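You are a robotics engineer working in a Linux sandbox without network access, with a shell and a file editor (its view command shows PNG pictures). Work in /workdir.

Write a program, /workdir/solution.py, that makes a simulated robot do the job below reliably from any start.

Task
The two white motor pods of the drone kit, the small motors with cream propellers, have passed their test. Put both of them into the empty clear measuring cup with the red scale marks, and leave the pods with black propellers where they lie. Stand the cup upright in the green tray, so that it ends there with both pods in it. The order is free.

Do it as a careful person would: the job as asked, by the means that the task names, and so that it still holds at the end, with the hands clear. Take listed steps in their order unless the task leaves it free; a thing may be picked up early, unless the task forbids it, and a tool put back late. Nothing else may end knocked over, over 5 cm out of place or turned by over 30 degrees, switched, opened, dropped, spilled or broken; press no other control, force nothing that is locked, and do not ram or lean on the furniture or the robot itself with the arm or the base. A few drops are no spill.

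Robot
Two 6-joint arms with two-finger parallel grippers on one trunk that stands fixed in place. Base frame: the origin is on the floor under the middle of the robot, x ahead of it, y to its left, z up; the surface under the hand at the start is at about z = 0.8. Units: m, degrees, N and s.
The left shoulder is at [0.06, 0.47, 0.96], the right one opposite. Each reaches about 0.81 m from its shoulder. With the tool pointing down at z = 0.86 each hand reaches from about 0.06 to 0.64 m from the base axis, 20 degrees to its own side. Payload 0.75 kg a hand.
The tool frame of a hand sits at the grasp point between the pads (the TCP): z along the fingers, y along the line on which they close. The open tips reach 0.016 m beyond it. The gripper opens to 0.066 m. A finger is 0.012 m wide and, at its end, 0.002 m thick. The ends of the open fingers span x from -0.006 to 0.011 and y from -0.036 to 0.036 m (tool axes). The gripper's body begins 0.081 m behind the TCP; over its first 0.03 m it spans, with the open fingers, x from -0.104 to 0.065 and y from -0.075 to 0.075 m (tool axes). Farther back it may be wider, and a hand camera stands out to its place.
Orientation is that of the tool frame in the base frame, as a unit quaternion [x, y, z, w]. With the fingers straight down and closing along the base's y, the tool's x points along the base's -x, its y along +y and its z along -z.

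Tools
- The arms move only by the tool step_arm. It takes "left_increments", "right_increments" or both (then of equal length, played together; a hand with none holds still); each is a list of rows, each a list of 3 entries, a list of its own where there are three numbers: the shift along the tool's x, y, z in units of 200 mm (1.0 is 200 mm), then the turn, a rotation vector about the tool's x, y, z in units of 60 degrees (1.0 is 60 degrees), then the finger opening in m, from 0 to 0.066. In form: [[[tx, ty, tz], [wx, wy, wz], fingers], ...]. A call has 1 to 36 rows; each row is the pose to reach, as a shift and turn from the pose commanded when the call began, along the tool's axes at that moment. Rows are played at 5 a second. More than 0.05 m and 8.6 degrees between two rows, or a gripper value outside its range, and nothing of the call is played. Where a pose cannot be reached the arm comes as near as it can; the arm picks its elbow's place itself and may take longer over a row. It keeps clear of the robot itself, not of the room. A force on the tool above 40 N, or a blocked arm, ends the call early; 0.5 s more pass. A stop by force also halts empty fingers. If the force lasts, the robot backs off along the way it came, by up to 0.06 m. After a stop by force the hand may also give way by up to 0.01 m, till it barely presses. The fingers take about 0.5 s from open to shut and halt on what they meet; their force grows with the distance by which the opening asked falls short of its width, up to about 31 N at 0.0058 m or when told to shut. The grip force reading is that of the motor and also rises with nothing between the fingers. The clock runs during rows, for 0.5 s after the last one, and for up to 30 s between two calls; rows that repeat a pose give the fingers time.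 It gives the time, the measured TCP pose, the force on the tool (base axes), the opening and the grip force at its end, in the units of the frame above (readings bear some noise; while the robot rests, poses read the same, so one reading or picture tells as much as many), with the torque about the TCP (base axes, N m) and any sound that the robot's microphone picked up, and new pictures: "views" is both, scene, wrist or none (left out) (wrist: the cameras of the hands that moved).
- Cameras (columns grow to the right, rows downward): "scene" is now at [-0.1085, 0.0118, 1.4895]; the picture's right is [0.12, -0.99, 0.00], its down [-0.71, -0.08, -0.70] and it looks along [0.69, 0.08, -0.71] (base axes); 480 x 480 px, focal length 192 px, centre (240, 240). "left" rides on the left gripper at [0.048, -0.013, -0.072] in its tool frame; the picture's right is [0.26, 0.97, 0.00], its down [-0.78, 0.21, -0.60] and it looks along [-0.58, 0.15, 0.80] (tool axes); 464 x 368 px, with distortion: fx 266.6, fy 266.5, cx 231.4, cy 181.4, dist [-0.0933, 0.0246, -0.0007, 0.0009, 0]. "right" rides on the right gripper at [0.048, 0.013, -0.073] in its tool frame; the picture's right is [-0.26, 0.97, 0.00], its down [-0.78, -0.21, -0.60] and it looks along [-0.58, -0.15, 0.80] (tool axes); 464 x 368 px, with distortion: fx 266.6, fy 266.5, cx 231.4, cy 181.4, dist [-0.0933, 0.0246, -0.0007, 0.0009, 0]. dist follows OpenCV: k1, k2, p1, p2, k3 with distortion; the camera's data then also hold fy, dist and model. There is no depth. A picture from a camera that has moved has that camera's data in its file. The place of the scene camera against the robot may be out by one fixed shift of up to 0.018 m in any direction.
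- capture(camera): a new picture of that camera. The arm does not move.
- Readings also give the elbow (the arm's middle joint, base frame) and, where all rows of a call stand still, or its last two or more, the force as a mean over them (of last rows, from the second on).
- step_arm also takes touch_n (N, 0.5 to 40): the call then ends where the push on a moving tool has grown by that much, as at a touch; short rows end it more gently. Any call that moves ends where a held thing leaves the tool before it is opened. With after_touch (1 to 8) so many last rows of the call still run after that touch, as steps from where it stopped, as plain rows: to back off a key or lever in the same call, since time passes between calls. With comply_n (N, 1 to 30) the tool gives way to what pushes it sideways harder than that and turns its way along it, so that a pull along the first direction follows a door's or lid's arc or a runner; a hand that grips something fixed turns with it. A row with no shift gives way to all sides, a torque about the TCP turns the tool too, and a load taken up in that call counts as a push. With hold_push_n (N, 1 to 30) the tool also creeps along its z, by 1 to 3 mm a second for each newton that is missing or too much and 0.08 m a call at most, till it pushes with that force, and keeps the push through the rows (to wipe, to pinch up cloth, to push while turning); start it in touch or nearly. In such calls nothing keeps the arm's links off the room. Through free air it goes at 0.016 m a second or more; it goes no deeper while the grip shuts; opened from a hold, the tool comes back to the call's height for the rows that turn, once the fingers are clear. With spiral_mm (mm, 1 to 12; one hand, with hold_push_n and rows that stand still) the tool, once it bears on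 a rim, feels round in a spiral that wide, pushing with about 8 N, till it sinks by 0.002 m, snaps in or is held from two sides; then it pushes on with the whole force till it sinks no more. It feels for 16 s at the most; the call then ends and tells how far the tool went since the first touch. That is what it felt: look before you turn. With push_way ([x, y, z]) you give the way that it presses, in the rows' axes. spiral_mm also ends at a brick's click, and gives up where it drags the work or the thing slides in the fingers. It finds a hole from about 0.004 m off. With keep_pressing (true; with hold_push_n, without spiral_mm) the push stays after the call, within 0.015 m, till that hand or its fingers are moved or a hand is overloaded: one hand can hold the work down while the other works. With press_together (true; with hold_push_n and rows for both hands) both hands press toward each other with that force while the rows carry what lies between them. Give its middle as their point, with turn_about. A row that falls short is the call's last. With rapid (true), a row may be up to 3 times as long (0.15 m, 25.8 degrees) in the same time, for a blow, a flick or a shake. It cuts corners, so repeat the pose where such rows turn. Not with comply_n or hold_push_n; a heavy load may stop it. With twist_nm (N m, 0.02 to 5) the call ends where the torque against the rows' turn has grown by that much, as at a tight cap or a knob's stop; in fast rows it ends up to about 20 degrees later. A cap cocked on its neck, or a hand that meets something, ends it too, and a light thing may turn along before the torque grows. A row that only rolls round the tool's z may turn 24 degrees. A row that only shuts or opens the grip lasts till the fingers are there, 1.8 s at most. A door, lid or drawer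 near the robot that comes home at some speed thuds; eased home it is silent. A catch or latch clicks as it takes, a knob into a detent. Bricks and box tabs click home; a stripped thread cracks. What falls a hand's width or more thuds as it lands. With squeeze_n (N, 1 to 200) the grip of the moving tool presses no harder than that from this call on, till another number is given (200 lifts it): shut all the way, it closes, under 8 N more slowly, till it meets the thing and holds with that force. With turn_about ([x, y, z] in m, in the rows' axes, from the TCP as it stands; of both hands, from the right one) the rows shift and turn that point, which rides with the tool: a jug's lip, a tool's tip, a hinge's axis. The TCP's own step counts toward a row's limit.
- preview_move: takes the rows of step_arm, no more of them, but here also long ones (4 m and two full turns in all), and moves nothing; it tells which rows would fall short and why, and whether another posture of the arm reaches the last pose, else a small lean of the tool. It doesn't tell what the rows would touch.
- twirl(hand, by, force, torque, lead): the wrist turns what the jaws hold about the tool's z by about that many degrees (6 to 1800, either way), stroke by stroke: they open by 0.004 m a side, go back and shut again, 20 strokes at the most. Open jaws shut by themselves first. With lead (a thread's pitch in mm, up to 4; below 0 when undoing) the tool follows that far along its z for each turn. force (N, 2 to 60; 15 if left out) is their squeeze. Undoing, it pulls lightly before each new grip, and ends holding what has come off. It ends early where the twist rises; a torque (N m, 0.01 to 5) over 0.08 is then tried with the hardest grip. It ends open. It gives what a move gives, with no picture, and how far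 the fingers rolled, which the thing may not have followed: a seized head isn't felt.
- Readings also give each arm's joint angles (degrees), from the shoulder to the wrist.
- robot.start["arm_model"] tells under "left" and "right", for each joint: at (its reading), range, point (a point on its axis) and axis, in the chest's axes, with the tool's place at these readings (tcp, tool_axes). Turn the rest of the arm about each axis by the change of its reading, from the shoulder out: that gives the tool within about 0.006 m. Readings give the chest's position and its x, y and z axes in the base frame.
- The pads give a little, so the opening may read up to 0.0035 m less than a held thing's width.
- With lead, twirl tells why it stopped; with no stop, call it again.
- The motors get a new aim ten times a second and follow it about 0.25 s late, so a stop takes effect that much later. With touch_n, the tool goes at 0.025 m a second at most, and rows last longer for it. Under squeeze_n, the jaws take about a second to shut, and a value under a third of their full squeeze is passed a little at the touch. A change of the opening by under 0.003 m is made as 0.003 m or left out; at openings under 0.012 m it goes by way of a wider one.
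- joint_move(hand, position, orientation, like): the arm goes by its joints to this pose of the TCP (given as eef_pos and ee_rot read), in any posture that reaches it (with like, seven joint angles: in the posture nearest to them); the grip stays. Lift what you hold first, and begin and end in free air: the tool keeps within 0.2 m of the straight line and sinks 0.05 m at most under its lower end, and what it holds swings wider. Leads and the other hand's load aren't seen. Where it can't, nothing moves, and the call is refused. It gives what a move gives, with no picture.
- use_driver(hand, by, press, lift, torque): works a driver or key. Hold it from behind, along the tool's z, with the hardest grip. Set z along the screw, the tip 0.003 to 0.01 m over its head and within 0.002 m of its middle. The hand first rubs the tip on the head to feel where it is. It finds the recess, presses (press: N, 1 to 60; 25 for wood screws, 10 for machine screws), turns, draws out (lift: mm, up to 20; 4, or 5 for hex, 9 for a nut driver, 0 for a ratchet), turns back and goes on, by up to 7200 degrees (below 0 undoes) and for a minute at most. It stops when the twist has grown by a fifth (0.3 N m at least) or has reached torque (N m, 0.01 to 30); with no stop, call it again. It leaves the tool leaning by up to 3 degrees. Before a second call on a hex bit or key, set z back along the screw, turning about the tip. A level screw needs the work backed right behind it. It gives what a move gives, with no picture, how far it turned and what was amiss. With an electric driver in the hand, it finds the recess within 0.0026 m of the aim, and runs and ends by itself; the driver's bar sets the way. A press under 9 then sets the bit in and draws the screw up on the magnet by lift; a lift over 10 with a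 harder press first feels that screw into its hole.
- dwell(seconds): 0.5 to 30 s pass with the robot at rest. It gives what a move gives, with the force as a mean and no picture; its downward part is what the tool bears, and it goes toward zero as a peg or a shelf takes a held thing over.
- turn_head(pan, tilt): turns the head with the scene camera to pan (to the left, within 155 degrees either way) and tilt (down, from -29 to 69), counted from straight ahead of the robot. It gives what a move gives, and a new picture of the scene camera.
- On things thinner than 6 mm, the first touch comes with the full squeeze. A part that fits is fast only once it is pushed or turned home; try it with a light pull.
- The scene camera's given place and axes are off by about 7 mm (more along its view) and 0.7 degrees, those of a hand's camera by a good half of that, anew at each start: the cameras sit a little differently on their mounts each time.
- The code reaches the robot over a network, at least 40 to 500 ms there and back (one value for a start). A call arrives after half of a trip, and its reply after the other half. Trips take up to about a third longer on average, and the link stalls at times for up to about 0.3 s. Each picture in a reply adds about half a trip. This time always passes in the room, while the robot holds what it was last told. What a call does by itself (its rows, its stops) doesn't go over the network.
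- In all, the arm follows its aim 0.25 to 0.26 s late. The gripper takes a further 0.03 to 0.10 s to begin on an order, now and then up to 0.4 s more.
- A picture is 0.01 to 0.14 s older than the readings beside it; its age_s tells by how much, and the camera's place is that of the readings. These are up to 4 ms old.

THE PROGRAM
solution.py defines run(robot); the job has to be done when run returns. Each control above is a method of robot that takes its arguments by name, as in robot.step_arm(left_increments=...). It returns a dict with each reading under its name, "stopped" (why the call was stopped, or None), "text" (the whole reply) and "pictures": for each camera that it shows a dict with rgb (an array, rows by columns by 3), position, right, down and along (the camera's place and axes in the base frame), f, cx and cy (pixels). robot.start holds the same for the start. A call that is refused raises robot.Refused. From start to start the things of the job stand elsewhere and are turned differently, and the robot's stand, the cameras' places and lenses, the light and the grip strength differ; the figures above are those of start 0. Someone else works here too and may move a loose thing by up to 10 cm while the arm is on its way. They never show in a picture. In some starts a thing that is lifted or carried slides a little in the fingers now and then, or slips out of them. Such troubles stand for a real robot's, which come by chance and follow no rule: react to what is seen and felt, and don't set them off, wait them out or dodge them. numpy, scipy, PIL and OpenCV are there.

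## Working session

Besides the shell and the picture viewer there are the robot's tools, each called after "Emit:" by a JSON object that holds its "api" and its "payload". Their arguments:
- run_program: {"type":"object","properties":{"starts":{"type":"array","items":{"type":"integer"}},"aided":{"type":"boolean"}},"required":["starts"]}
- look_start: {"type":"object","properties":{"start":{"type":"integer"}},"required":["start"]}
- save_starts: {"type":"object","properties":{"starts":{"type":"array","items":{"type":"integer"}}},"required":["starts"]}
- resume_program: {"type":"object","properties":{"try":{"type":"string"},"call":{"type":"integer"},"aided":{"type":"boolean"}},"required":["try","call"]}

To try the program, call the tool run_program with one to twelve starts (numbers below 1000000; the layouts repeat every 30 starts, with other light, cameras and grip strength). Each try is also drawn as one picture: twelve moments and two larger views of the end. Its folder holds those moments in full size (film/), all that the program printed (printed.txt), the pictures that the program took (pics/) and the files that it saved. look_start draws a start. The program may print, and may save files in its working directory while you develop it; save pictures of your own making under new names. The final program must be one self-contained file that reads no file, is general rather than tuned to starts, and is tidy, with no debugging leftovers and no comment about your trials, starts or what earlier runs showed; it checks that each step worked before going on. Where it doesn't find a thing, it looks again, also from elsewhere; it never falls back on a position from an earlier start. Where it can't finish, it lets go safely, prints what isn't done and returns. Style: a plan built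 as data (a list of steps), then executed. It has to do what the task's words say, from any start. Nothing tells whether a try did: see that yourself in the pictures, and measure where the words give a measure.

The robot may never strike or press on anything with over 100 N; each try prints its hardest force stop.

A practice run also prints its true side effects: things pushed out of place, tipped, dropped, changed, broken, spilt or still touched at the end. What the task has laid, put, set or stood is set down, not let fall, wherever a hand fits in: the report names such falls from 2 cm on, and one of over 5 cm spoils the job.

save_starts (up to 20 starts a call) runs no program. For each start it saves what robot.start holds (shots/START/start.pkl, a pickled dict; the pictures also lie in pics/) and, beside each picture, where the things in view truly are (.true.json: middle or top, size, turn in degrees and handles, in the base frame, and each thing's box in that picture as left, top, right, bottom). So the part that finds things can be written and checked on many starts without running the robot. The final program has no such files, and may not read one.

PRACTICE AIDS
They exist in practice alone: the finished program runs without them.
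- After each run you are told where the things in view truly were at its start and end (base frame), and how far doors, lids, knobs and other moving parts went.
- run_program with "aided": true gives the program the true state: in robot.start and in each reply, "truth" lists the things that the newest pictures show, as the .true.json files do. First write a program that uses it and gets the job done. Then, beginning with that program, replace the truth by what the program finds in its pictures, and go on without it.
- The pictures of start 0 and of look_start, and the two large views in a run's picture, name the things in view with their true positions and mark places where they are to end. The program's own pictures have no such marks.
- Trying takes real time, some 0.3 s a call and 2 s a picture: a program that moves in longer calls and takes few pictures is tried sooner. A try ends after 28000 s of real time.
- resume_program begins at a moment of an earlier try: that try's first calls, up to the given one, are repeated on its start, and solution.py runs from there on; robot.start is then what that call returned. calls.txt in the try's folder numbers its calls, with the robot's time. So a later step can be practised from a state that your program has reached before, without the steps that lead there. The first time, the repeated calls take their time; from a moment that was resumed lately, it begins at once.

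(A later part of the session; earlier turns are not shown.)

```bash
cd /workdir; ls -la . src dev runs; wc -l src/*
```

```text
.:
total 108
drwxr-xr-x  8 agent agent  4096 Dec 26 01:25 .
drwxr-xr-x 22 root  root   4096 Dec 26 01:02 ..
drwxr-xr-x  2 agent agent  4096 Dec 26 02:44 dev
drwxr-xr-x  2 agent agent  4096 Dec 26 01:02 pics
drwxr-xr-x 21 agent agent  4096 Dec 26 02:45 runs
drwxr-xr-x 35 agent agent  4096 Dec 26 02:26 shots
-rw-r--r--  1 agent agent 77508 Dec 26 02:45 solution.py
drwxr-xr-x  2 agent agent  4096 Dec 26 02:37 src
drwxr-xr-x  3 agent agent  4096 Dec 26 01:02 start0

dev:
total 356
drwxr-xr-x 2 agent agent  4096 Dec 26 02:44 .
drwxr-xr-x 8 agent agent  4096 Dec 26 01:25 ..
-rw-r--r-- 1 agent agent 34400 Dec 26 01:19 007_start4_ba.pkl
-rw-r--r-- 1 agent agent 40592 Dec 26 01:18 007_start7_ba.pkl
-rw-r--r-- 1 agent agent  3391 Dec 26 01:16 ba0.py
-rw-r--r-- 1 agent agent  2381 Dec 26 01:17 ba1.py
-rw-r--r-- 1 agent agent  1483 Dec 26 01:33 data.py
-rw-r--r-- 1 agent agent  2682 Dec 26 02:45 dbg.py
-rw-r--r-- 1 agent agent  2384 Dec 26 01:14 e2.py
-rw-r--r-- 1 agent agent   860 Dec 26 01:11 e3.py
-rw-r--r-- 1 agent agent   706 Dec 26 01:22 e4.py
-rw-r--r-- 1 agent agent  2124 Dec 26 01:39 e5.py
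-rw-r--r-- 1 agent agent   971 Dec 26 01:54 e6.py
-rw-r--r-- 1 agent agent   578 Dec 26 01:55 e7.py
-rw-r--r-- 1 agent agent   994 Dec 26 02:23 e8.py
-rw-r--r-- 1 agent agent   729 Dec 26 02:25 f1.py
-rw-r--r-- 1 agent agent  2166 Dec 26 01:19 fitk.py
-rw-r--r-- 1 agent agent  1458 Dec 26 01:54 g1.py
-rw-r--r-- 1 agent agent   924 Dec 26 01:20 geo.py
-rw-r--r-- 1 agent agent  1142 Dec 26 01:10 kin.py
-rw-r--r-- 1 agent agent   747 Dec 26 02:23 lay.py
-rw-r--r-- 1 agent agent  1750 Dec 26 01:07 lib0.py
-rw-r--r-- 1 agent agent  2300 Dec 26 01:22 lib1.py
-rwxr-xr-x 1 agent agent    79 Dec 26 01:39 mk.sh
-rw-r--r-- 1 agent agent   635 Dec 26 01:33 mod.py
-rw-r--r-- 1 agent agent   318 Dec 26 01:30 p1.py
-rw-r--r-- 1 agent agent  1365 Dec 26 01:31 p2.py
-rw-r--r-- 1 agent agent   278 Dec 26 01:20 podA.pkl
-rw-r--r-- 1 agent agent  1107 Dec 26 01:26 podfit.py
-rw-r--r-- 1 agent agent  3274 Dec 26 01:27 podfit2.py
-rw-r--r-- 1 agent agent  1813 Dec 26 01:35 podgeo.py
-rw-r--r-- 1 agent agent   906 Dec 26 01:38 podposes7.pkl
-rw-r--r-- 1 agent agent   247 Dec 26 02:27 r1.py
-rw-r--r-- 1 agent agent   543 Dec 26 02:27 r2.py
-rw-r--r-- 1 agent agent   739 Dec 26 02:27 r3.py
-rw-r--r-- 1 agent agent   739 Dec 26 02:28 r4.py
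-rw-r--r-- 1 agent agent  1997 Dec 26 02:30 r5.py
-rw-r--r-- 1 agent agent   764 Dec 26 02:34 r6.py
-rw-r--r-- 1 agent agent  1824 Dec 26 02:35 r7.py
-rw-r--r-- 1 agent agent  1105 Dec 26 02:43 r8.py
-rw-r--r-- 1 agent agent  2598 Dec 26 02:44 r9.py
-rw-r--r-- 1 agent agent  1832 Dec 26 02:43 rp.py
-rw-r--r-- 1 agent agent   508 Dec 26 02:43 sh.py
-rw-r--r-- 1 agent agent  3943 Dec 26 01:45 sim.py
-rw-r--r-- 1 agent agent  1452 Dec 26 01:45 sim2.py
-rw-r--r-- 1 agent agent  1064 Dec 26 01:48 sim3.py
-rw-r--r-- 1 agent agent  1241 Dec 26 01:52 sim4.py
-rw-r--r-- 1 agent agent  6103 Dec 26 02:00 simb.py
-rw-r--r-- 1 agent agent  1613 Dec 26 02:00 simc.py
-rw-r--r-- 1 agent agent  1045 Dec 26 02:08 simd.py
-rw-r--r-- 1 agent agent  3103 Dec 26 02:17 sime.py
-rw-r--r-- 1 agent agent   566 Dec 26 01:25 t1.py
-rw-r--r-- 1 agent agent   273 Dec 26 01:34 t2.py
-rw-r--r-- 1 agent agent  1360 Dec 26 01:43 tr.py
-rw-r--r-- 1 agent agent  1514 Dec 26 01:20 tri.py
-rw-r--r-- 1 agent agent  1209 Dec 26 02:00 u1.py
-rw-r--r-- 1 agent agent  5638 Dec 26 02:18 u2.py
-rw-r--r-- 1 agent agent   847 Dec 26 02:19 u3.py
-rw-r--r-- 1 agent agent   345 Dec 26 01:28 v1.py
-rw-r--r-- 1 agent agent   472 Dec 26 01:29 v2.py
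-rw-r--r-- 1 agent agent   963 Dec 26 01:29 v3.py
-rw-r--r-- 1 agent agent  1707 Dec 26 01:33 v4.py
-rw-r--r-- 1 agent agent  1233 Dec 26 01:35 v5.py
-rw-r--r-- 1 agent agent   964 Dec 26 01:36 v6.py
-rw-r--r-- 1 agent agent   923 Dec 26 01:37 v7.py
-rw-r--r-- 1 agent agent   882 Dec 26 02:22 w1.py
-rw-r--r-- 1 agent agent   810 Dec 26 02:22 w2.py
-rw-r--r-- 1 agent agent  4886 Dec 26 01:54 x7.py
-rw-r--r-- 1 agent agent  1683 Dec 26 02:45 xlib.py

runs:
total 84
drwxr-xr-x 21 agent agent 4096 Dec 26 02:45 .
drwxr-xr-x  8 agent agent 4096 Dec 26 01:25 ..
drwxr-xr-x  3 agent agent 4096 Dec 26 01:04 002_start1
drwxr-xr-x  4 agent agent 4096 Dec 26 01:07 004_start6
drwxr-xr-x  4 agent agent 4096 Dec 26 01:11 005_start7
drwxr-xr-x  4 agent agent 4096 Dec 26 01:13 006_start7
drwxr-xr-x  4 agent agent 4096 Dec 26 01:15 007_start4
drwxr-xr-x  4 agent agent 4096 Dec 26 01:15 007_start7
drwxr-xr-x  4 agent agent 4096 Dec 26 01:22 008_start7
drwxr-xr-x  4 agent agent 4096 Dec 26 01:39 009_start7
drwxr-xr-x  4 agent agent 4096 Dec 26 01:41 010_start7
drwxr-xr-x  4 agent agent 4096 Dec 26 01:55 011_start7
drwxr-xr-x  4 agent agent 4096 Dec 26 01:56 012_start7
drwxr-xr-x  4 agent agent 4096 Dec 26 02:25 013_start34
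drwxr-xr-x  4 agent agent 4096 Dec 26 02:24 013_start41
drwxr-xr-x  4 agent agent 4096 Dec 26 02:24 013_start46
drwxr-xr-x  4 agent agent 4096 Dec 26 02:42 015_start7
drwxr-xr-x  4 agent agent 4096 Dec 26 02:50 016_start0
drwxr-xr-x  4 agent agent 4096 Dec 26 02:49 016_start34
drwxr-xr-x  4 agent agent 4096 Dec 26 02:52 016_start41
drwxr-xr-x  4 agent agent 4096 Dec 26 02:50 016_start46

src:
total 96
drwxr-xr-x 2 agent agent  4096 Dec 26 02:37 .
drwxr-xr-x 8 agent agent  4096 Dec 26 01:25 ..
-rw-r--r-- 1 agent agent  3942 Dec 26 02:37 a_geometry.py
-rw-r--r-- 1 agent agent 13383 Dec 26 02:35 b_cameras.py
-rw-r--r-- 1 agent agent  8806 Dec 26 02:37 c_arms.py
-rw-r--r-- 1 agent agent  1456 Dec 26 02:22 c_hand.py
-rw-r--r-- 1 agent agent  2840 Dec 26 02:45 d_cup.py
-rw-r--r-- 1 agent agent 13140 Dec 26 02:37 e_pods.py
-rw-r--r-- 1 agent agent  3813 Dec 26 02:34 f_bench.py
-rw-r--r-- 1 agent agent  9469 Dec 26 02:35 g_plans.py
-rw-r--r-- 1 agent agent 16294 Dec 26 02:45 h_job.py
  112 src/a_geometry.py
  261 src/b_cameras.py
  175 src/c_arms.py
   28 src/c_hand.py
   58 src/d_cup.py
  249 src/e_pods.py
   79 src/f_bench.py
  155 src/g_plans.py
  362 src/h_job.py
 1479 total
```

```bash
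cd /workdir; cat src/a_geometry.py src/b_cameras.py
```

```text
import cv2
import numpy as np
from scipy import ndimage
from scipy.optimize import least_squares, minimize
from scipy.sparse import coo_matrix
from scipy.spatial import cKDTree
from scipy.spatial.transform import Rotation

TABLE = 0.8
UP = np.array([0.0, 0.0, 1.0])
SHOULDER = {"left": np.array([0.06, 0.47, 0.96]), "right": np.array([0.06, -0.47, 0.96])}
MIRROR = {"left": -1.0, "right": 1.0}
ELBOW_OFFSET, UPPER_ARM, FOREARM, HAND = 0.05955, 0.3, 0.3, 0.19973
WIDE_OPEN = 0.066


class Trouble(Exception):
    """A step of the job could not be done."""


class Slipped(Trouble):
    """What the fingers held is no longer between them."""


# ---------------------------------------------------------------- geometry

def unit(v):
    v = np.asarray(v, float)
    return v / np.maximum(np.linalg.norm(v, axis=-1, keepdims=True), 1e-12)


def turn(axis, degrees):
    """Rotation matrices about base axis 0, 1 or 2; degrees may be an array."""
    a = np.radians(np.asarray(degrees, float))
    i, j = (axis + 1) % 3, (axis + 2) % 3
    m = np.zeros(a.shape + (3, 3))
    m[..., axis, axis] = 1.0
    m[..., i, i] = m[..., j, j] = np.cos(a)
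    m[..., j, i] = np.sin(a)
    m[..., i, j] = -np.sin(a)
    return m


def spin(vector):
    return Rotation.from_rotvec(vector).as_matrix()


def spin_of(matrix):
    return Rotation.from_matrix(matrix).as_rotvec()


def angle_between(a, b):
    return np.degrees(np.arccos(np.clip((np.sum(a * b, axis=(-1, -2)) - 1) / 2, -1, 1)))


def flipped(m):
    return np.swapaxes(m, -1, -2)


def undone(pose):
    """The pose of the outer frame as seen from the frame with this pose."""
    return -pose[0] @ pose[1], pose[1].T


def every(*choices):
    """All combinations of the choices, as one flat array for each."""
    return [g.ravel() for g in np.meshgrid(*choices, indexing="ij")]


def tool_axes(azimuth, tilt, roll=0.0):
    """Fingers down, leaning by tilt toward azimuth, then rolled about their own axis."""
    return turn(2, azimuth) @ turn(1, 180.0 - np.asarray(tilt, float)) @ turn(2, roll)


def bearing(side, point):
    d = np.asarray(point)[:2] - SHOULDER[side][:2]
    return np.degrees(np.arctan2(d[1], d[0]))


def forward(side, q):
    """Tool place and axes for six joint angles (degrees)."""
    q, s = np.asarray(q, float), MIRROR[side]
    axes = turn(2, s * q[..., 0]) @ turn(1, q[..., 1])
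    place = SHOULDER[side] + axes @ np.array([ELBOW_OFFSET, 0.0, UPPER_ARM])
    axes = axes @ turn(1, q[..., 2])
    place = place + axes[..., 2] * FOREARM
    axes = axes @ turn(2, s * q[..., 3]) @ turn(1, q[..., 4]) @ turn(2, s * q[..., 5])
    return place + axes[..., 2] * HAND, axes


def inverse(side, place, axes):
    """Joint angles for a tool pose; out of reach the elbow comes out straight."""
    s = MIRROR[side]
    w = place - axes[..., 2] * HAND - SHOULDER[side]
    upper, lean = np.hypot(ELBOW_OFFSET, UPPER_ARM), np.arctan2(ELBOW_OFFSET, UPPER_ARM)
    waist, out = np.degrees(np.arctan2(w[..., 1], w[..., 0])), np.hypot(w[..., 0], w[..., 1])
    bend = np.arccos(np.clip((out ** 2 + w[..., 2] ** 2 - upper ** 2 - FOREARM ** 2) / (2 * upper * FOREARM), -1, 1))
    shoulder = np.arctan2(out, w[..., 2]) - np.arctan2(FOREARM * np.sin(bend), upper + FOREARM * np.cos(bend)) - lean
    shoulder, elbow = np.degrees(shoulder), np.degrees(bend + lean)
    m = flipped(turn(2, waist) @ turn(1, shoulder + elbow)) @ axes
    wrist = np.degrees([np.arctan2(m[..., 1, 2], m[..., 0, 2]), np.arccos(np.clip(m[..., 2, 2], -1, 1)),
                        np.arctan2(m[..., 2, 1], -m[..., 2, 0])])
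    return np.stack([s * waist, shoulder, elbow, s * wrist[0], wrist[1], s * wrist[2]], -1)


JOINT_LOW = np.array([-120.0, -60.0, 12.0, -150.0, 4.0, -173.0])
JOINT_HIGH = np.array([120.0, 70.0, 170.0, 150.0, 124.0, 173.0])


def joint_room(q):
    """Degrees left to the nearest joint limit or singular posture."""
    return np.minimum(q - JOINT_LOW, JOINT_HIGH - q).min(-1)


# ---------------------------------------------------------------- cameras

def camera_axes(picture):
    u, _, vt = np.linalg.svd(np.stack([picture["right"], picture["down"], picture["along"]], 1))
    return u @ vt


class View:
    """One picture with its lens and its best known pose."""

    def __init__(self, picture):
        self.rgb = np.ascontiguousarray(picture["rgb"][..., :3]).astype(np.uint8)
        self.focal = np.array([picture["f"], picture.get("fy", picture["f"])], float)
        self.centre = np.array([picture["cx"], picture["cy"]], float)
        self.dist = np.array(picture.get("dist", np.zeros(5)), float)
        self.place, self.axes = np.array(picture["position"], float), camera_axes(picture)
        self.free, self.cache = np.ones(self.rgb.shape[:2], np.uint8), {}

    def pixels(self, local):
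        depth = np.maximum(local[..., 2], 2e-3)
        x, y = local[..., 0] / depth, local[..., 1] / depth
        k1, k2, p1, p2 = self.dist[:4].tolist()
        r2 = np.minimum(x * x + y * y, 2.2)
        gain = 1 + r2 * (k1 + r2 * k2)
        (fx, fy), (cx, cy), gain = self.focal.tolist(), self.centre.tolist(), gain + 2 * (p1 * y + p2 * x)
        return np.stack([(x * gain + p2 * r2) * fx + cx, (y * gain + p1 * r2) * fy + cy], -1)

    def project(self, points):
        return self.pixels((points - self.place.astype(points.dtype)) @ self.axes.astype(points.dtype))

    def local_rays(self, uv):
        lens = np.array([[self.focal[0], 0, self.centre[0]], [0, self.focal[1], self.centre[1]], [0, 0, 1]])
        flat = cv2.undistortPointsIter(np.asarray(uv, float).reshape(-1, 1, 2), lens, self.dist, None, None,
                                       (3, 20, 1e-9)).reshape(-1, 2)
        return np.c_[flat, np.ones(len(flat))]

    def on_plane(self, uv, height=TABLE):
        rays = self.local_rays(uv) @ self.axes.T
        return self.place + rays * ((self.place[2] - height) / np.maximum(-rays[:, 2:], 1e-3))

    def sees(self, uv):
        """Whether these pixels are in the picture and not hidden by the fingers."""
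        rows, columns = self.free.shape
        u, v = np.rint(uv[..., 0]).astype(int), np.rint(uv[..., 1]).astype(int)
        inside = (u >= 1) & (v >= 1) & (u < columns - 1) & (v < rows - 1)
        return inside & (self.free[np.clip(v, 0, rows - 1), np.clip(u, 0, columns - 1)] > 0)

    def cover(self, balls, margin):
        """A mask of the pixels behind these balls (x, y, z, radius)."""
        mask = np.zeros(self.free.shape, np.uint8)
        sizes = (balls[:, 3] + margin) * self.focal[0] / np.linalg.norm(balls[:, :3] - self.place, axis=1)
        for (u, v), size in zip(self.project(balls[:, :3]), sizes):
            cv2.circle(mask, (round(u), round(v)), round(size + 0.5), 1, -1)
        return mask


def sample(image, uv):
    """Bilinear lookup at any array of pixels."""
    flat = np.asarray(uv, np.float32).reshape(-1, 2)
    padded = np.zeros((-(-len(flat) // 1024) * 1024, 2), np.float32)
    padded[:len(flat)] = flat
    out = cv2.remap(image, padded.reshape(-1, 1024, 2), None, cv2.INTER_LINEAR, borderMode=cv2.BORDER_REPLICATE)
    return out.reshape((-1,) + image.shape[2:])[:len(flat)].reshape(uv.shape[:-1] + image.shape[2:])


def table_grid(middle, half, step, height=TABLE):
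    g = np.arange(-half, half + step / 2, step)
    x, y = np.meshgrid(middle[0] - g, middle[1] - g, indexing="ij")
    return np.stack([x, y, np.full_like(x, height)], -1)


def table_features(view):
    """Small marks on the table, described as seen from straight above."""
    rise = view.place[2] - TABLE
    step = float(np.clip(rise / 270, 0.0006, 0.0012))
    ahead = view.axes[:2, 2] / max(-view.axes[2, 2], 0.7)
    grid = table_grid(view.place[:2] + 0.5 * rise * ahead, min(1.5 * rise, 0.42), step)
    uv = view.project(grid)
    offset = grid - view.place
    distance = np.linalg.norm(offset, axis=-1)
    usable = view.sees(uv) & (rise > 0.45 * distance) & (offset @ view.axes[:, 2] > 0.3 * distance)
    flat = cv2.remap(view.rgb, uv.astype(np.float32), None, cv2.INTER_CUBIC, borderMode=cv2.BORDER_REPLICATE)
    grey = cv2.cvtColor(flat, cv2.COLOR_RGB2GRAY)
    sift = cv2.SIFT_create(nfeatures=1800, contrastThreshold=0.01)
    found = sift.detect(grey, cv2.erode(usable.astype(np.uint8), np.ones((11, 11))))
    found = list({(round(k.pt[0]), round(k.pt[1])): k for k in found if k.size < 14}.values())
    if len(found) < 10:
        return None
    for k in found:
        k.angle = 0
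    found, looks = sift.compute(grey, found)
    at = np.array([k.pt for k in found]) - 0.25
    spots = grid[0, 0] - step * np.c_[at[:, 1], at[:, 0], np.zeros(len(at))]
    around = sample(cv2.medianBlur(flat, 11), at).astype(float)
    on_mat = around[:, 2] > 1.05 * around[:, :2].max(1)
    return view.local_rays(view.project(spots)), looks, on_mat


class Eye:
    """A hand camera that learns its mount and the arm's joint offsets from what it sees."""

    SPREAD = np.r_[0.7, 0.7, 0.7, 3.0, 3.0, 3.0, [0.003] * 3, np.radians([0.3] * 3), np.radians([0.3] * 2), 0.002]
    WOBBLE = np.r_[[0.0004] * 3, np.radians([0.08] * 3)]

    def __init__(self, side, start):
        self.side = side
        model, picture = start["arm_model"][side], start["pictures"][side]
        place, axes = forward(side, np.delete(model["at"], 2))
        self.mount_place = axes.T @ (np.array(picture["position"]) - place)
        self.mount_axes = axes.T @ camera_axes(picture)
        self.errors = np.zeros(len(self.SPREAD))
        self.views, self.keys, self.pairs = [], [], []

    def mount(self, errors=None):
        errors = self.errors if errors is None else errors
        return self.mount_place + errors[6:9], spin(errors[9:12]) @ self.mount_axes

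    def tool_pose(self, q, errors=None):
        """Where the tool truly is when the joints read q."""
        errors = self.errors if errors is None else errors
        place, axes = forward(self.side, q + errors[:6])
        lean = spin([errors[12], errors[13], 0.0])
        return (place - SHOULDER[self.side]) @ lean.T + SHOULDER[self.side] + errors[14] * UP, lean @ axes

    def joints_for(self, place, axes):
        """The joint readings at which the tool truly has this pose."""
        lean = spin([self.errors[12], self.errors[13], 0.0])
        place = (place - self.errors[14] * UP - SHOULDER[self.side]) @ lean + SHOULDER[self.side]
        return inverse(self.side, place, lean.T @ axes) - self.errors[:6]

    def camera_pose(self, q, errors=None):
        place, axes = self.tool_pose(q, errors)
        offset, mount = self.mount(errors)
        return place + axes @ offset, axes @ mount

    def add(self, picture, opening, q=None, learn=True):
        view = View(picture)
        if q is None:
            axes = view.axes @ self.mount_axes.T
            q = inverse(self.side, view.place - axes @ self.mount_place, axes)
        view.q, view.opening, view.correction = q, opening, np.zeros(6)
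        view.place, view.axes = self.camera_pose(q)
        self.mask_fingers(view)
        self.views.append(view)
        if learn:
            self.link(view)
        return view

    def mask_fingers(self, view):
        offset, mount = self.mount()
        for corners in finger_corners(view.opening):
            for a, b in zip(corners, corners[1:]):
                ring = np.concatenate([a, b])
                dense = (ring[:, None] + (ring[None] - ring[:, None])[None] * np.linspace(0, 1, 6)[:, None, None, None])
                local = (dense.reshape(-1, 3) - offset) @ mount
                local = local[local[:, 2] > 0.004]
                if len(local) > 2:
                    uv = np.clip(view.pixels(local), -3000, 3000)
                    cv2.fillConvexPoly(view.free, cv2.convexHull(np.rint(uv).astype(np.int32)), 0)

    def link(self, view):
        """Match the view's table marks with those of the most helpful earlier views."""
        view.marks = table_features(view)
        if view.marks is None:
            return
        here = self.spots(view)
        near = sorted(self.keys, key=lambda k: np.linalg.norm(np.median(self.spots(k), 0) - np.median(here, 0)))
        for other in near[:7]:
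            there = self.spots(other)
            a, b = view.marks[1], other.marks[1]
            cost = (a * a).sum(1)[:, None] + (b * b).sum(1) - 2 * a @ b.T
            apart = (here * here).sum(1)[:, None] + (there * there).sum(1) - 2 * here @ there.T
            cost[apart > (0.06 if len(self.pairs) < 10 else 0.025) ** 2] = 1e9
            two = np.argpartition(cost, 1, axis=1)[:, :2]
            best, second = np.take_along_axis(cost, two, 1).T
            i = np.flatnonzero((best < 0.6 * second) & (best < 320 ** 2))
            if len(i) < 12:
                continue
            _, agree = cv2.findHomography(here[i, :2], there[two[i, 0], :2], cv2.RANSAC, 0.0025)
            if agree is None or agree.sum() < 12:
                continue
            i = i[agree[:, 0] > 0]
            i = i[np.linspace(0, len(i) - 1, min(len(i), 90)).astype(int)]
            j = two[i, 0]
            self.pairs.append((len(self.keys), self.keys.index(other), view.marks[0][i], other.marks[0][j],
                               view.marks[2][i] & other.marks[2][j]))
        self.keys.append(view)

    @staticmethod
    def spots(view):
        rays = view.marks[0] @ view.axes.T
        return view.place + rays * ((view.place[2] - TABLE) / -rays[:, 2:])

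    def calibrate(self):
        """Choose the errors, and a small correction for each view, with which matched marks fall together."""
        if not self.pairs:
            return
        q = np.array([k.q for k in self.keys])
        ends = [np.concatenate([np.full(len(p[2]), p[n]) for p in self.pairs]) for n in (0, 1)]
        rays = [np.concatenate([p[n] for p in self.pairs]) for n in (2, 3)]
        on_mat = np.concatenate([p[4] for p in self.pairs])
        share = np.concatenate([np.full(len(p[2]), min(1.0, 15.0 / len(p[2]))) for p in self.pairs])

        def landing(places, axes, end):
            ray = np.einsum("nij,nj->ni", axes[ends[end]], rays[end])
            slope, rise = ray[:, :2] / np.maximum(-ray[:, 2:], 0.05), places[ends[end], 2:] - TABLE
            return places[ends[end], :2] + slope * rise, slope, rise[:, 0] * np.sqrt(1 + (slope ** 2).sum(1))

        def misfit(a, b):
            gap, parallax = a[0] - b[0], a[1] - b[1]
            way, lever = unit(parallax), np.linalg.norm(parallax, axis=1)
            noise = 0.00005 + 0.0006 * (a[2] + b[2])
            along = (gap * way).sum(1) - np.where(on_mat, 0.0, 0.002) * lever
            return np.r_[(gap[:, 0] * way[:, 1] - gap[:, 1] * way[:, 0]) / noise,
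                         along / np.hypot(noise, lever * np.where(on_mat, 0.0002, 0.02))]

        def shifted(pose, by):
            return pose[0] + by[..., :3], spin(by[..., 3:]) @ pose[1]

        errors, own = self.errors.copy(), np.array([k.correction for k in self.keys])
        rows = np.arange(2 * len(share))
        for width in (30, 10, 4, 2, 1.5, 1.5) if len(self.keys) < 6 else (6, 2, 1.5):
            modelled = self.camera_pose(q, errors)
            pose = shifted(modelled, own)
            a, b = landing(*pose, 0), landing(*pose, 1)
            r = misfit(a, b)
            weight = np.tile(share, 2) / (1 + (r / width) ** 2)
            slope = 0
            for n, nudge in enumerate(np.eye(6) * 1e-6):
                near = shifted(pose, nudge)
                for end, changed in enumerate((misfit(landing(*near, 0), b), misfit(a, landing(*near, 1)))):
                    slope = slope + coo_matrix(((changed - r) * 1e6, (rows, 6 * np.tile(ends[end], 2) + n)),
                                               shape=(len(r), own.size)).tocsr()
            chain = []
            for nudge in np.diag(self.SPREAD * 1e-3):
                near = self.camera_pose(q, errors + nudge)
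                chain.append(np.c_[near[0] - modelled[0], spin_of(near[1] @ flipped(modelled[1]))].ravel() * 1e3)
            chain = np.c_[np.array(chain).T, np.diag(np.tile(self.WOBBLE, len(q)))]
            normal = chain.T @ (slope.T @ slope.multiply(weight[:, None])).toarray() @ chain
            scaled = np.r_[errors / self.SPREAD, (own / self.WOBBLE).ravel()]
            scaled -= np.linalg.solve(normal + np.eye(len(scaled)), chain.T @ (slope.T @ (weight * r)) + scaled)
            errors, own = scaled[:len(errors)] * self.SPREAD, scaled[len(errors):].reshape(-1, 6) * self.WOBBLE
        self.errors, self.scatter = errors, float(np.median(np.abs(r)))
        for view, correction in zip(self.keys, own):
            view.correction = correction
        for view in self.views:
            view.place, view.axes = shifted(self.camera_pose(view.q), view.correction)


# Cross-sections of a finger: distance back from the tip, half width, inner and outer face.
FINGER = np.array([[0.0, 0.006, 0.0, 0.002], [0.048, 0.0235, 0.003, 0.021],
                   [0.052, 0.025, 0.003, 0.0255], [0.067, 0.031, 0.004, 0.026], [0.097, 0.022, 0.006, 0.027]])
TIP = 0.016


def finger_corners(opening):
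    """For each finger and cross-section the four corners, in the tool frame."""
    return np.array([[[[sx * half, side * (opening / 2 + face), TIP - back] for sx in (-1, 1) for face in (inner, outer)]
                      for back, half, inner, outer in FINGER] for side in (-1, 1)])
```

```bash
cd /workdir; cat src/c_arms.py src/c_hand.py src/d_cup.py
```

```text
# ---------------------------------------------------------------- arms

CRUISE = 0.135


def joint_play(q):
    """How far each soft joint rests from its aim after moving up (first row) or down (second row)."""
    upper, fore = np.sin(np.radians([q[1] + 11.2, q[1] + q[2]]))
    return np.array([[-0.17, -1.1 + 0.4 * upper + 1.25 * fore, -0.15, -0.2, -0.25, -0.29],
                     [0.17, -0.1 + 1.55 * upper + 1.85 * fore, 1.0, 0.15, 0.3, 0.25]])


def between(start, end, shares):
    """Poses on the straight way from one pose to another."""
    shares = np.asarray(shares, float)[:, None]
    return start[0] + shares * (end[0] - start[0]), spin(shares * spin_of(end[1] @ start[1].T)) @ start[1]


class Arm:
    """One arm with its gripper and camera; poses are true poses as far as the camera has learned them."""

    def __init__(self, robot, side):
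        self.robot, self.side, self.eye = robot, side, Eye(side, robot.start)
        self.take(robot.start)
        self.aim, self.opening = None, min(self.width, WIDE_OPEN)
        self.way, self.learned = np.zeros(6, int), np.zeros((2, 6))
        self.load, self.least_width = np.zeros((0, 4)), None

    def take(self, reply):
        axes = Rotation.from_quat(reply[self.side + "_ee_rot"]).as_matrix()
        self.q = inverse(self.side, np.array(reply[self.side + "_eef_pos"]), axes)
        self.width, self.squeeze = reply[self.side + "_grip_width"], reply[self.side + "_finger_force"]
        self.stopped = reply.get("stopped")

    @property
    def pose(self):
        return self.eye.tool_pose(self.q)

    def anchor(self):
        """Command the present posture outright, so that later rows start from a known aim."""
        aim = self.q - joint_play(self.q).mean(0)
        place, axes = forward(self.side, aim)
        self.take(self.robot.joint_move(hand=self.side, position=place.tolist(), like=np.insert(aim, 2, 0).tolist(),
                                        orientation=Rotation.from_matrix(axes).as_quat().tolist()))
        self.aim = aim

    def send(self, aims, **options):
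        """Play joint aims as rows of step_arm; False if a call was stopped."""
        dense = [self.aim]
        for aim in aims:
            a, b = forward(self.side, dense[-1]), forward(self.side, aim)
            parts = int(max(np.linalg.norm(b[0] - a[0]) / 0.04, angle_between(a[1], b[1]) / 7.0)) + 1
            dense.extend(np.linspace(dense[-1], aim, parts + 1)[1:])
        for first in range(0, len(dense) - 1, 22):
            places, axes = forward(self.side, np.array(dense[first:first + 23]))
            shifts = (places[1:] - places[0]) @ axes[0] / 0.2
            turns = np.degrees(spin_of(axes[0].T @ axes[1:])) / 60
            rows = [[s.tolist(), t.tolist(), float(self.opening)] for s, t in zip(shifts, turns)]
            self.take(self.robot.step_arm(**{self.side + "_increments": rows}, **options))
            self.aim = dense[first + len(rows)]
            if self.stopped:
                self.aim = self.q
            if self.least_width is not None and self.width < self.least_width:
                self.load, self.least_width = np.zeros((0, 4)), None
                raise Slipped("something slipped out of the fingers")
            if self.stopped:
                return False
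        return True

    def follow(self, path, free=True, **options):
        """Move through joint readings, aiming past the play of each joint."""
        if self.aim is None:
            self.anchor()
        aims, at, aim, moved = [], self.q, self.aim, np.zeros(6, bool)
        for q in path:
            moves = np.abs(q - at) > 0.05
            self.way = np.where(moves, q < at, self.way).astype(int)
            past = (joint_play(q) + self.learned)[self.way, np.arange(6)]
            if not aims:
                aims.append(np.where(moves, at - past, aim))
            at, aim, moved = np.where(moves, q, at), np.where(moves, q - past, aim), moved | moves
            aims.append(aim)
        if not self.send(aims + [aim] * 2, **options):
            return False
        if free:
            self.learned[self.way, np.arange(6)] += np.where(moved, 0.8 * (self.q - at), 0.0)
            self.learned = np.clip(self.learned, -0.7, 0.7)
        return True

    def persist(self, q, way, **options):
        """Follow way() to q. Friction alone can stop a stretched arm, so go on after a stop while there is headway."""
        nearest, stalls = np.inf, 0
        while not self.follow(way(), **options):
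            left = np.abs(q - self.q).max()
            stalls, nearest = stalls + (left > nearest - 1.0), min(left, nearest)
            if stalls > 2:
                raise Trouble("the arm is held back")

    def load_height(self, places, axes):
        return (axes[..., 2, :] @ self.load[:, :3].T - self.load[:, 3]).min(-1, initial=0.0) + places[..., 2] - TABLE

    def height(self, places, axes):
        """Height over the table of the lowest point of the hand and its load."""
        return np.min([*hand_heights(places, axes, self.opening), self.load_height(places, axes)], 0)

    def travel(self, q, step=0.04):
        """Swing to these joint readings, rising midway as far as needed to keep hand and load above everything."""
        def way():
            places, _ = forward(self.side, np.linspace(self.q, q, 9))
            length = np.linalg.norm(np.diff(places, axis=0), axis=1).sum()
            shares = np.linspace(0, 1, int(max(length / step, np.abs(q - self.q).max() / (170 * step))) + 2)
            for rise in range(0, 30, 2):
                path = self.q + shares[:, None] * (q - self.q) - rise * np.sin(np.pi * shares)[:, None] * np.eye(6)[1]
                low = self.height(*self.eye.tool_pose(path))
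                need = np.minimum(low[0] + 0.4 * length * shares, low[-1] + 0.4 * length * (1 - shares))
                if (low > np.minimum(need, CRUISE) - 0.003).all():
                    break
            return path[1:]
        self.persist(q, way)

    def slide(self, pose, step=0.01, **options):
        """Go to a pose in a straight line."""
        def way():
            here = self.pose
            rows = int(max(np.linalg.norm(pose[0] - here[0]) / step, angle_between(pose[1], here[1]) / (300 * step))) + 1
            return self.eye.joints_for(*between(here, pose, np.arange(1, rows + 1) / rows))
        self.persist(self.eye.joints_for(*pose), way, **options)

    def rise(self, height=CRUISE - 0.03):
        """Lift the hand straight up till it and its load are this high over the table."""
        place, axes = self.pose
        if self.height(place, axes) < height - 0.005:
            self.slide((place + (height - self.height(place, axes)) * UP, axes), 0.015)

    def settle(self, pose, within=0.0008, tries=4):
        """Take out what the soft joints have left of a move."""
        for _ in range(tries):
            here = self.pose
            if np.linalg.norm(pose[0] - here[0]) < within and angle_between(pose[1], here[1]) < 1.0:
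                break
            self.slide(pose)

    def grip(self, opening, rows=4, **options):
        self.opening = float(np.clip(opening, 0.0, WIDE_OPEN))
        if self.aim is None:
            self.anchor()
        return self.send([self.aim] * rows, **options)

    def let_go(self, opening):
        self.load, self.least_width = np.zeros((0, 4)), None
        self.grip(opening, 5)

    def look(self, learn=True):
        picture = self.robot.capture(camera=self.side)["pictures"][self.side]
        return self.eye.add(picture, self.width, learn=learn)

    def viewpoints(self, target, distance, count, slant=42):
        """Postures from which the camera sees a place from directions as different as the arm allows."""
        side, tilt, roll = every(np.arange(-60, 61, 20), np.arange(0, 61, 6), np.arange(-165, 166, 15))
        axes = tool_axes(bearing(self.side, target) + side, tilt, roll)
        offset, mount = self.eye.mount()
        sight = axes @ mount @ unit([0.0, -0.1, 1.0])
        places = target - distance * sight - axes @ offset
        q = self.eye.joints_for(places, axes)
        fine = (joint_room(q) > 8) & (self.height(places, axes) > target[2] - TABLE + 0.075)
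        fine &= (-sight[:, 2] > np.cos(np.radians(slant))) & (np.abs(q[:, 3]) < 75)
        q, sight, chosen = q[fine], sight[fine], []
        apart, strain = -sight[:, 2], 0.0006 * np.abs(q[:, 3]) + 0.012 * np.maximum(48 - q[:, 2], 0)
        while len(chosen) < min(count, len(q)):
            chosen.append(np.argmax(apart - strain))
            apart = np.linalg.norm(sight[:, None] - sight[chosen], axis=-1).min(1)
        tour = sorted(q[chosen], key=lambda posture: posture[5])
        return tour[::-1] if tour and abs(tour[-1][5] - self.q[5]) < abs(tour[0][5] - self.q[5]) else tour


# Lower and upper corners, in the tool frame, of the gripper's slide, camera, motor and wrist.
HAND_BOXES = np.array([[[-0.028, -0.077, -0.115], [0.028, 0.077, -0.08]], [[0.02, -0.036, -0.115], [0.068, 0.036, -0.064]],
                       [[-0.105, -0.036, -0.14], [0.0, 0.036, -0.08]], [[-0.04, -0.04, -0.25], [0.04, 0.04, -0.11]]])


def box_distance(gaps):
    return np.linalg.norm(np.maximum(gaps, 0), axis=-1) + np.minimum(gaps.max(-1), 0)


def hand_clearance(local, opening):
    """Rough distance from the gripper of points given in the tool frame (below zero: inside)."""
    x, y, back = local[..., 0], np.abs(local[..., 1]) - opening / 2, TIP - local[..., 2]
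    half, inner, outer = (np.interp(back, FINGER[:, 0], FINGER[:, n]) for n in (1, 2, 3))
    gap = box_distance(np.stack([np.maximum(-back, back - 0.1), 0.94 * (np.abs(x) - half),
                                 np.maximum(inner - y, 0.92 * (y - outer))], -1))
    for low, high in HAND_BOXES:
        gap = np.minimum(gap, box_distance(np.maximum(low - local, local - high)))
    return gap


def hand_heights(place, axes, opening):
    """Height over the table of the lowest point of the fingers, and of the rest of the hand."""
    rise = axes[..., 2, :]
    fingers = (rise @ finger_corners(opening).reshape(-1, 3).T).min(-1)
    body = (rise[..., None, None, :] * HAND_BOXES).min(-2).sum(-1).min(-1)
    return place[..., 2] + fingers - TABLE, place[..., 2] + body - TABLE


# ---------------------------------------------------------------- the cup

CUP_HEIGHT, CUP_FOOT, CUP_RIM, CUP_WALL = 0.08, 0.0238, 0.029, 0.001


def cup_radius(height):
    return CUP_FOOT + (CUP_RIM - CUP_FOOT) * height / CUP_HEIGHT


class Cup:
    """The upright cup: the middle of its foot, and how well it showed there."""

    def __init__(self, place, score):
        self.place, self.score = place, score

    def balls(self):
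        height, angle = every(np.linspace(0.004, CUP_HEIGHT - 0.001, 9), np.radians(np.arange(0, 360, 12)))
        radius = cup_radius(height) - 0.001
        return np.c_[self.place + np.c_[radius * np.cos(angle), radius * np.sin(angle), height], np.full(len(height), 0.001)]


def cup_edges(view, spots, floor, reach, count):
    """For cups at these spots: how well the darker inside of their sides and near foot shows, and how much is in view."""
    if "light" not in view.cache:
        view.cache["light"] = cv2.GaussianBlur(np.log(view.rgb.astype(np.float32).max(-1) + 10), (0, 0), 0.7)
    to_camera = view.place[:2] - spots
    apart = np.linalg.norm(to_camera, axis=1)[:, None]
    graze = np.arccos(np.minimum(cup_radius(view.place[2] - floor) / np.maximum(apart, 1e-6), 1.0))
    side, foot = np.linspace(0.006, 0.064, count), np.linspace(-0.85, 0.85, count)
    height = np.r_[side, side, 0 * foot]
    angle = np.arctan2(to_camera[:, 1:], to_camera[:, :1]) + graze * np.r_[np.ones(count), -np.ones(count), foot]
    margin = np.maximum(reach, 1.3 * np.hypot(apart, view.place[2] - floor - 0.04) / view.focal[0])
    ends = []
    for radius in (cup_radius(height) + margin, cup_radius(height) - margin):
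        ends.append(view.project(np.stack([spots[:, :1] + radius * np.cos(angle), spots[:, 1:] + radius * np.sin(angle),
                                           floor + height + 0 * angle], -1)))
    seen = view.sees(ends[0]) & view.sees(ends[1]) & (graze > 0.7)
    step = sample(view.cache["light"], ends[0]) - sample(view.cache["light"], ends[1])
    return (np.tanh(step / 0.07) / (1 + (step / 0.55) ** 4) * seen).mean(1), seen.mean(1)


def cup_score(views, spots, floor, reach, count):
    edges, seen = np.sum([cup_edges(view, spots, floor, reach, count) for view in views], 0)
    return edges / (seen + 0.5)


def locate_cup(views, near, half, floor=TABLE):
    """The best place for the cup within a square."""
    spots = table_grid(near, half, 0.003)[..., :2].reshape(-1, 2)
    spot = spots[np.argmax(cup_score(views, spots, floor, 0.002, 6))]
    for step in (0.001, 0.0003):
        spots = table_grid(spot, 3 * step, step)[..., :2].reshape(-1, 2)
        score = cup_score(views, spots, floor, 0.0, 20)
        weight = np.maximum(score - score.max() + 0.03, 0)
        spot = weight @ spots / weight.sum()
    return Cup(np.r_[spot, floor], float(score.max()))
```

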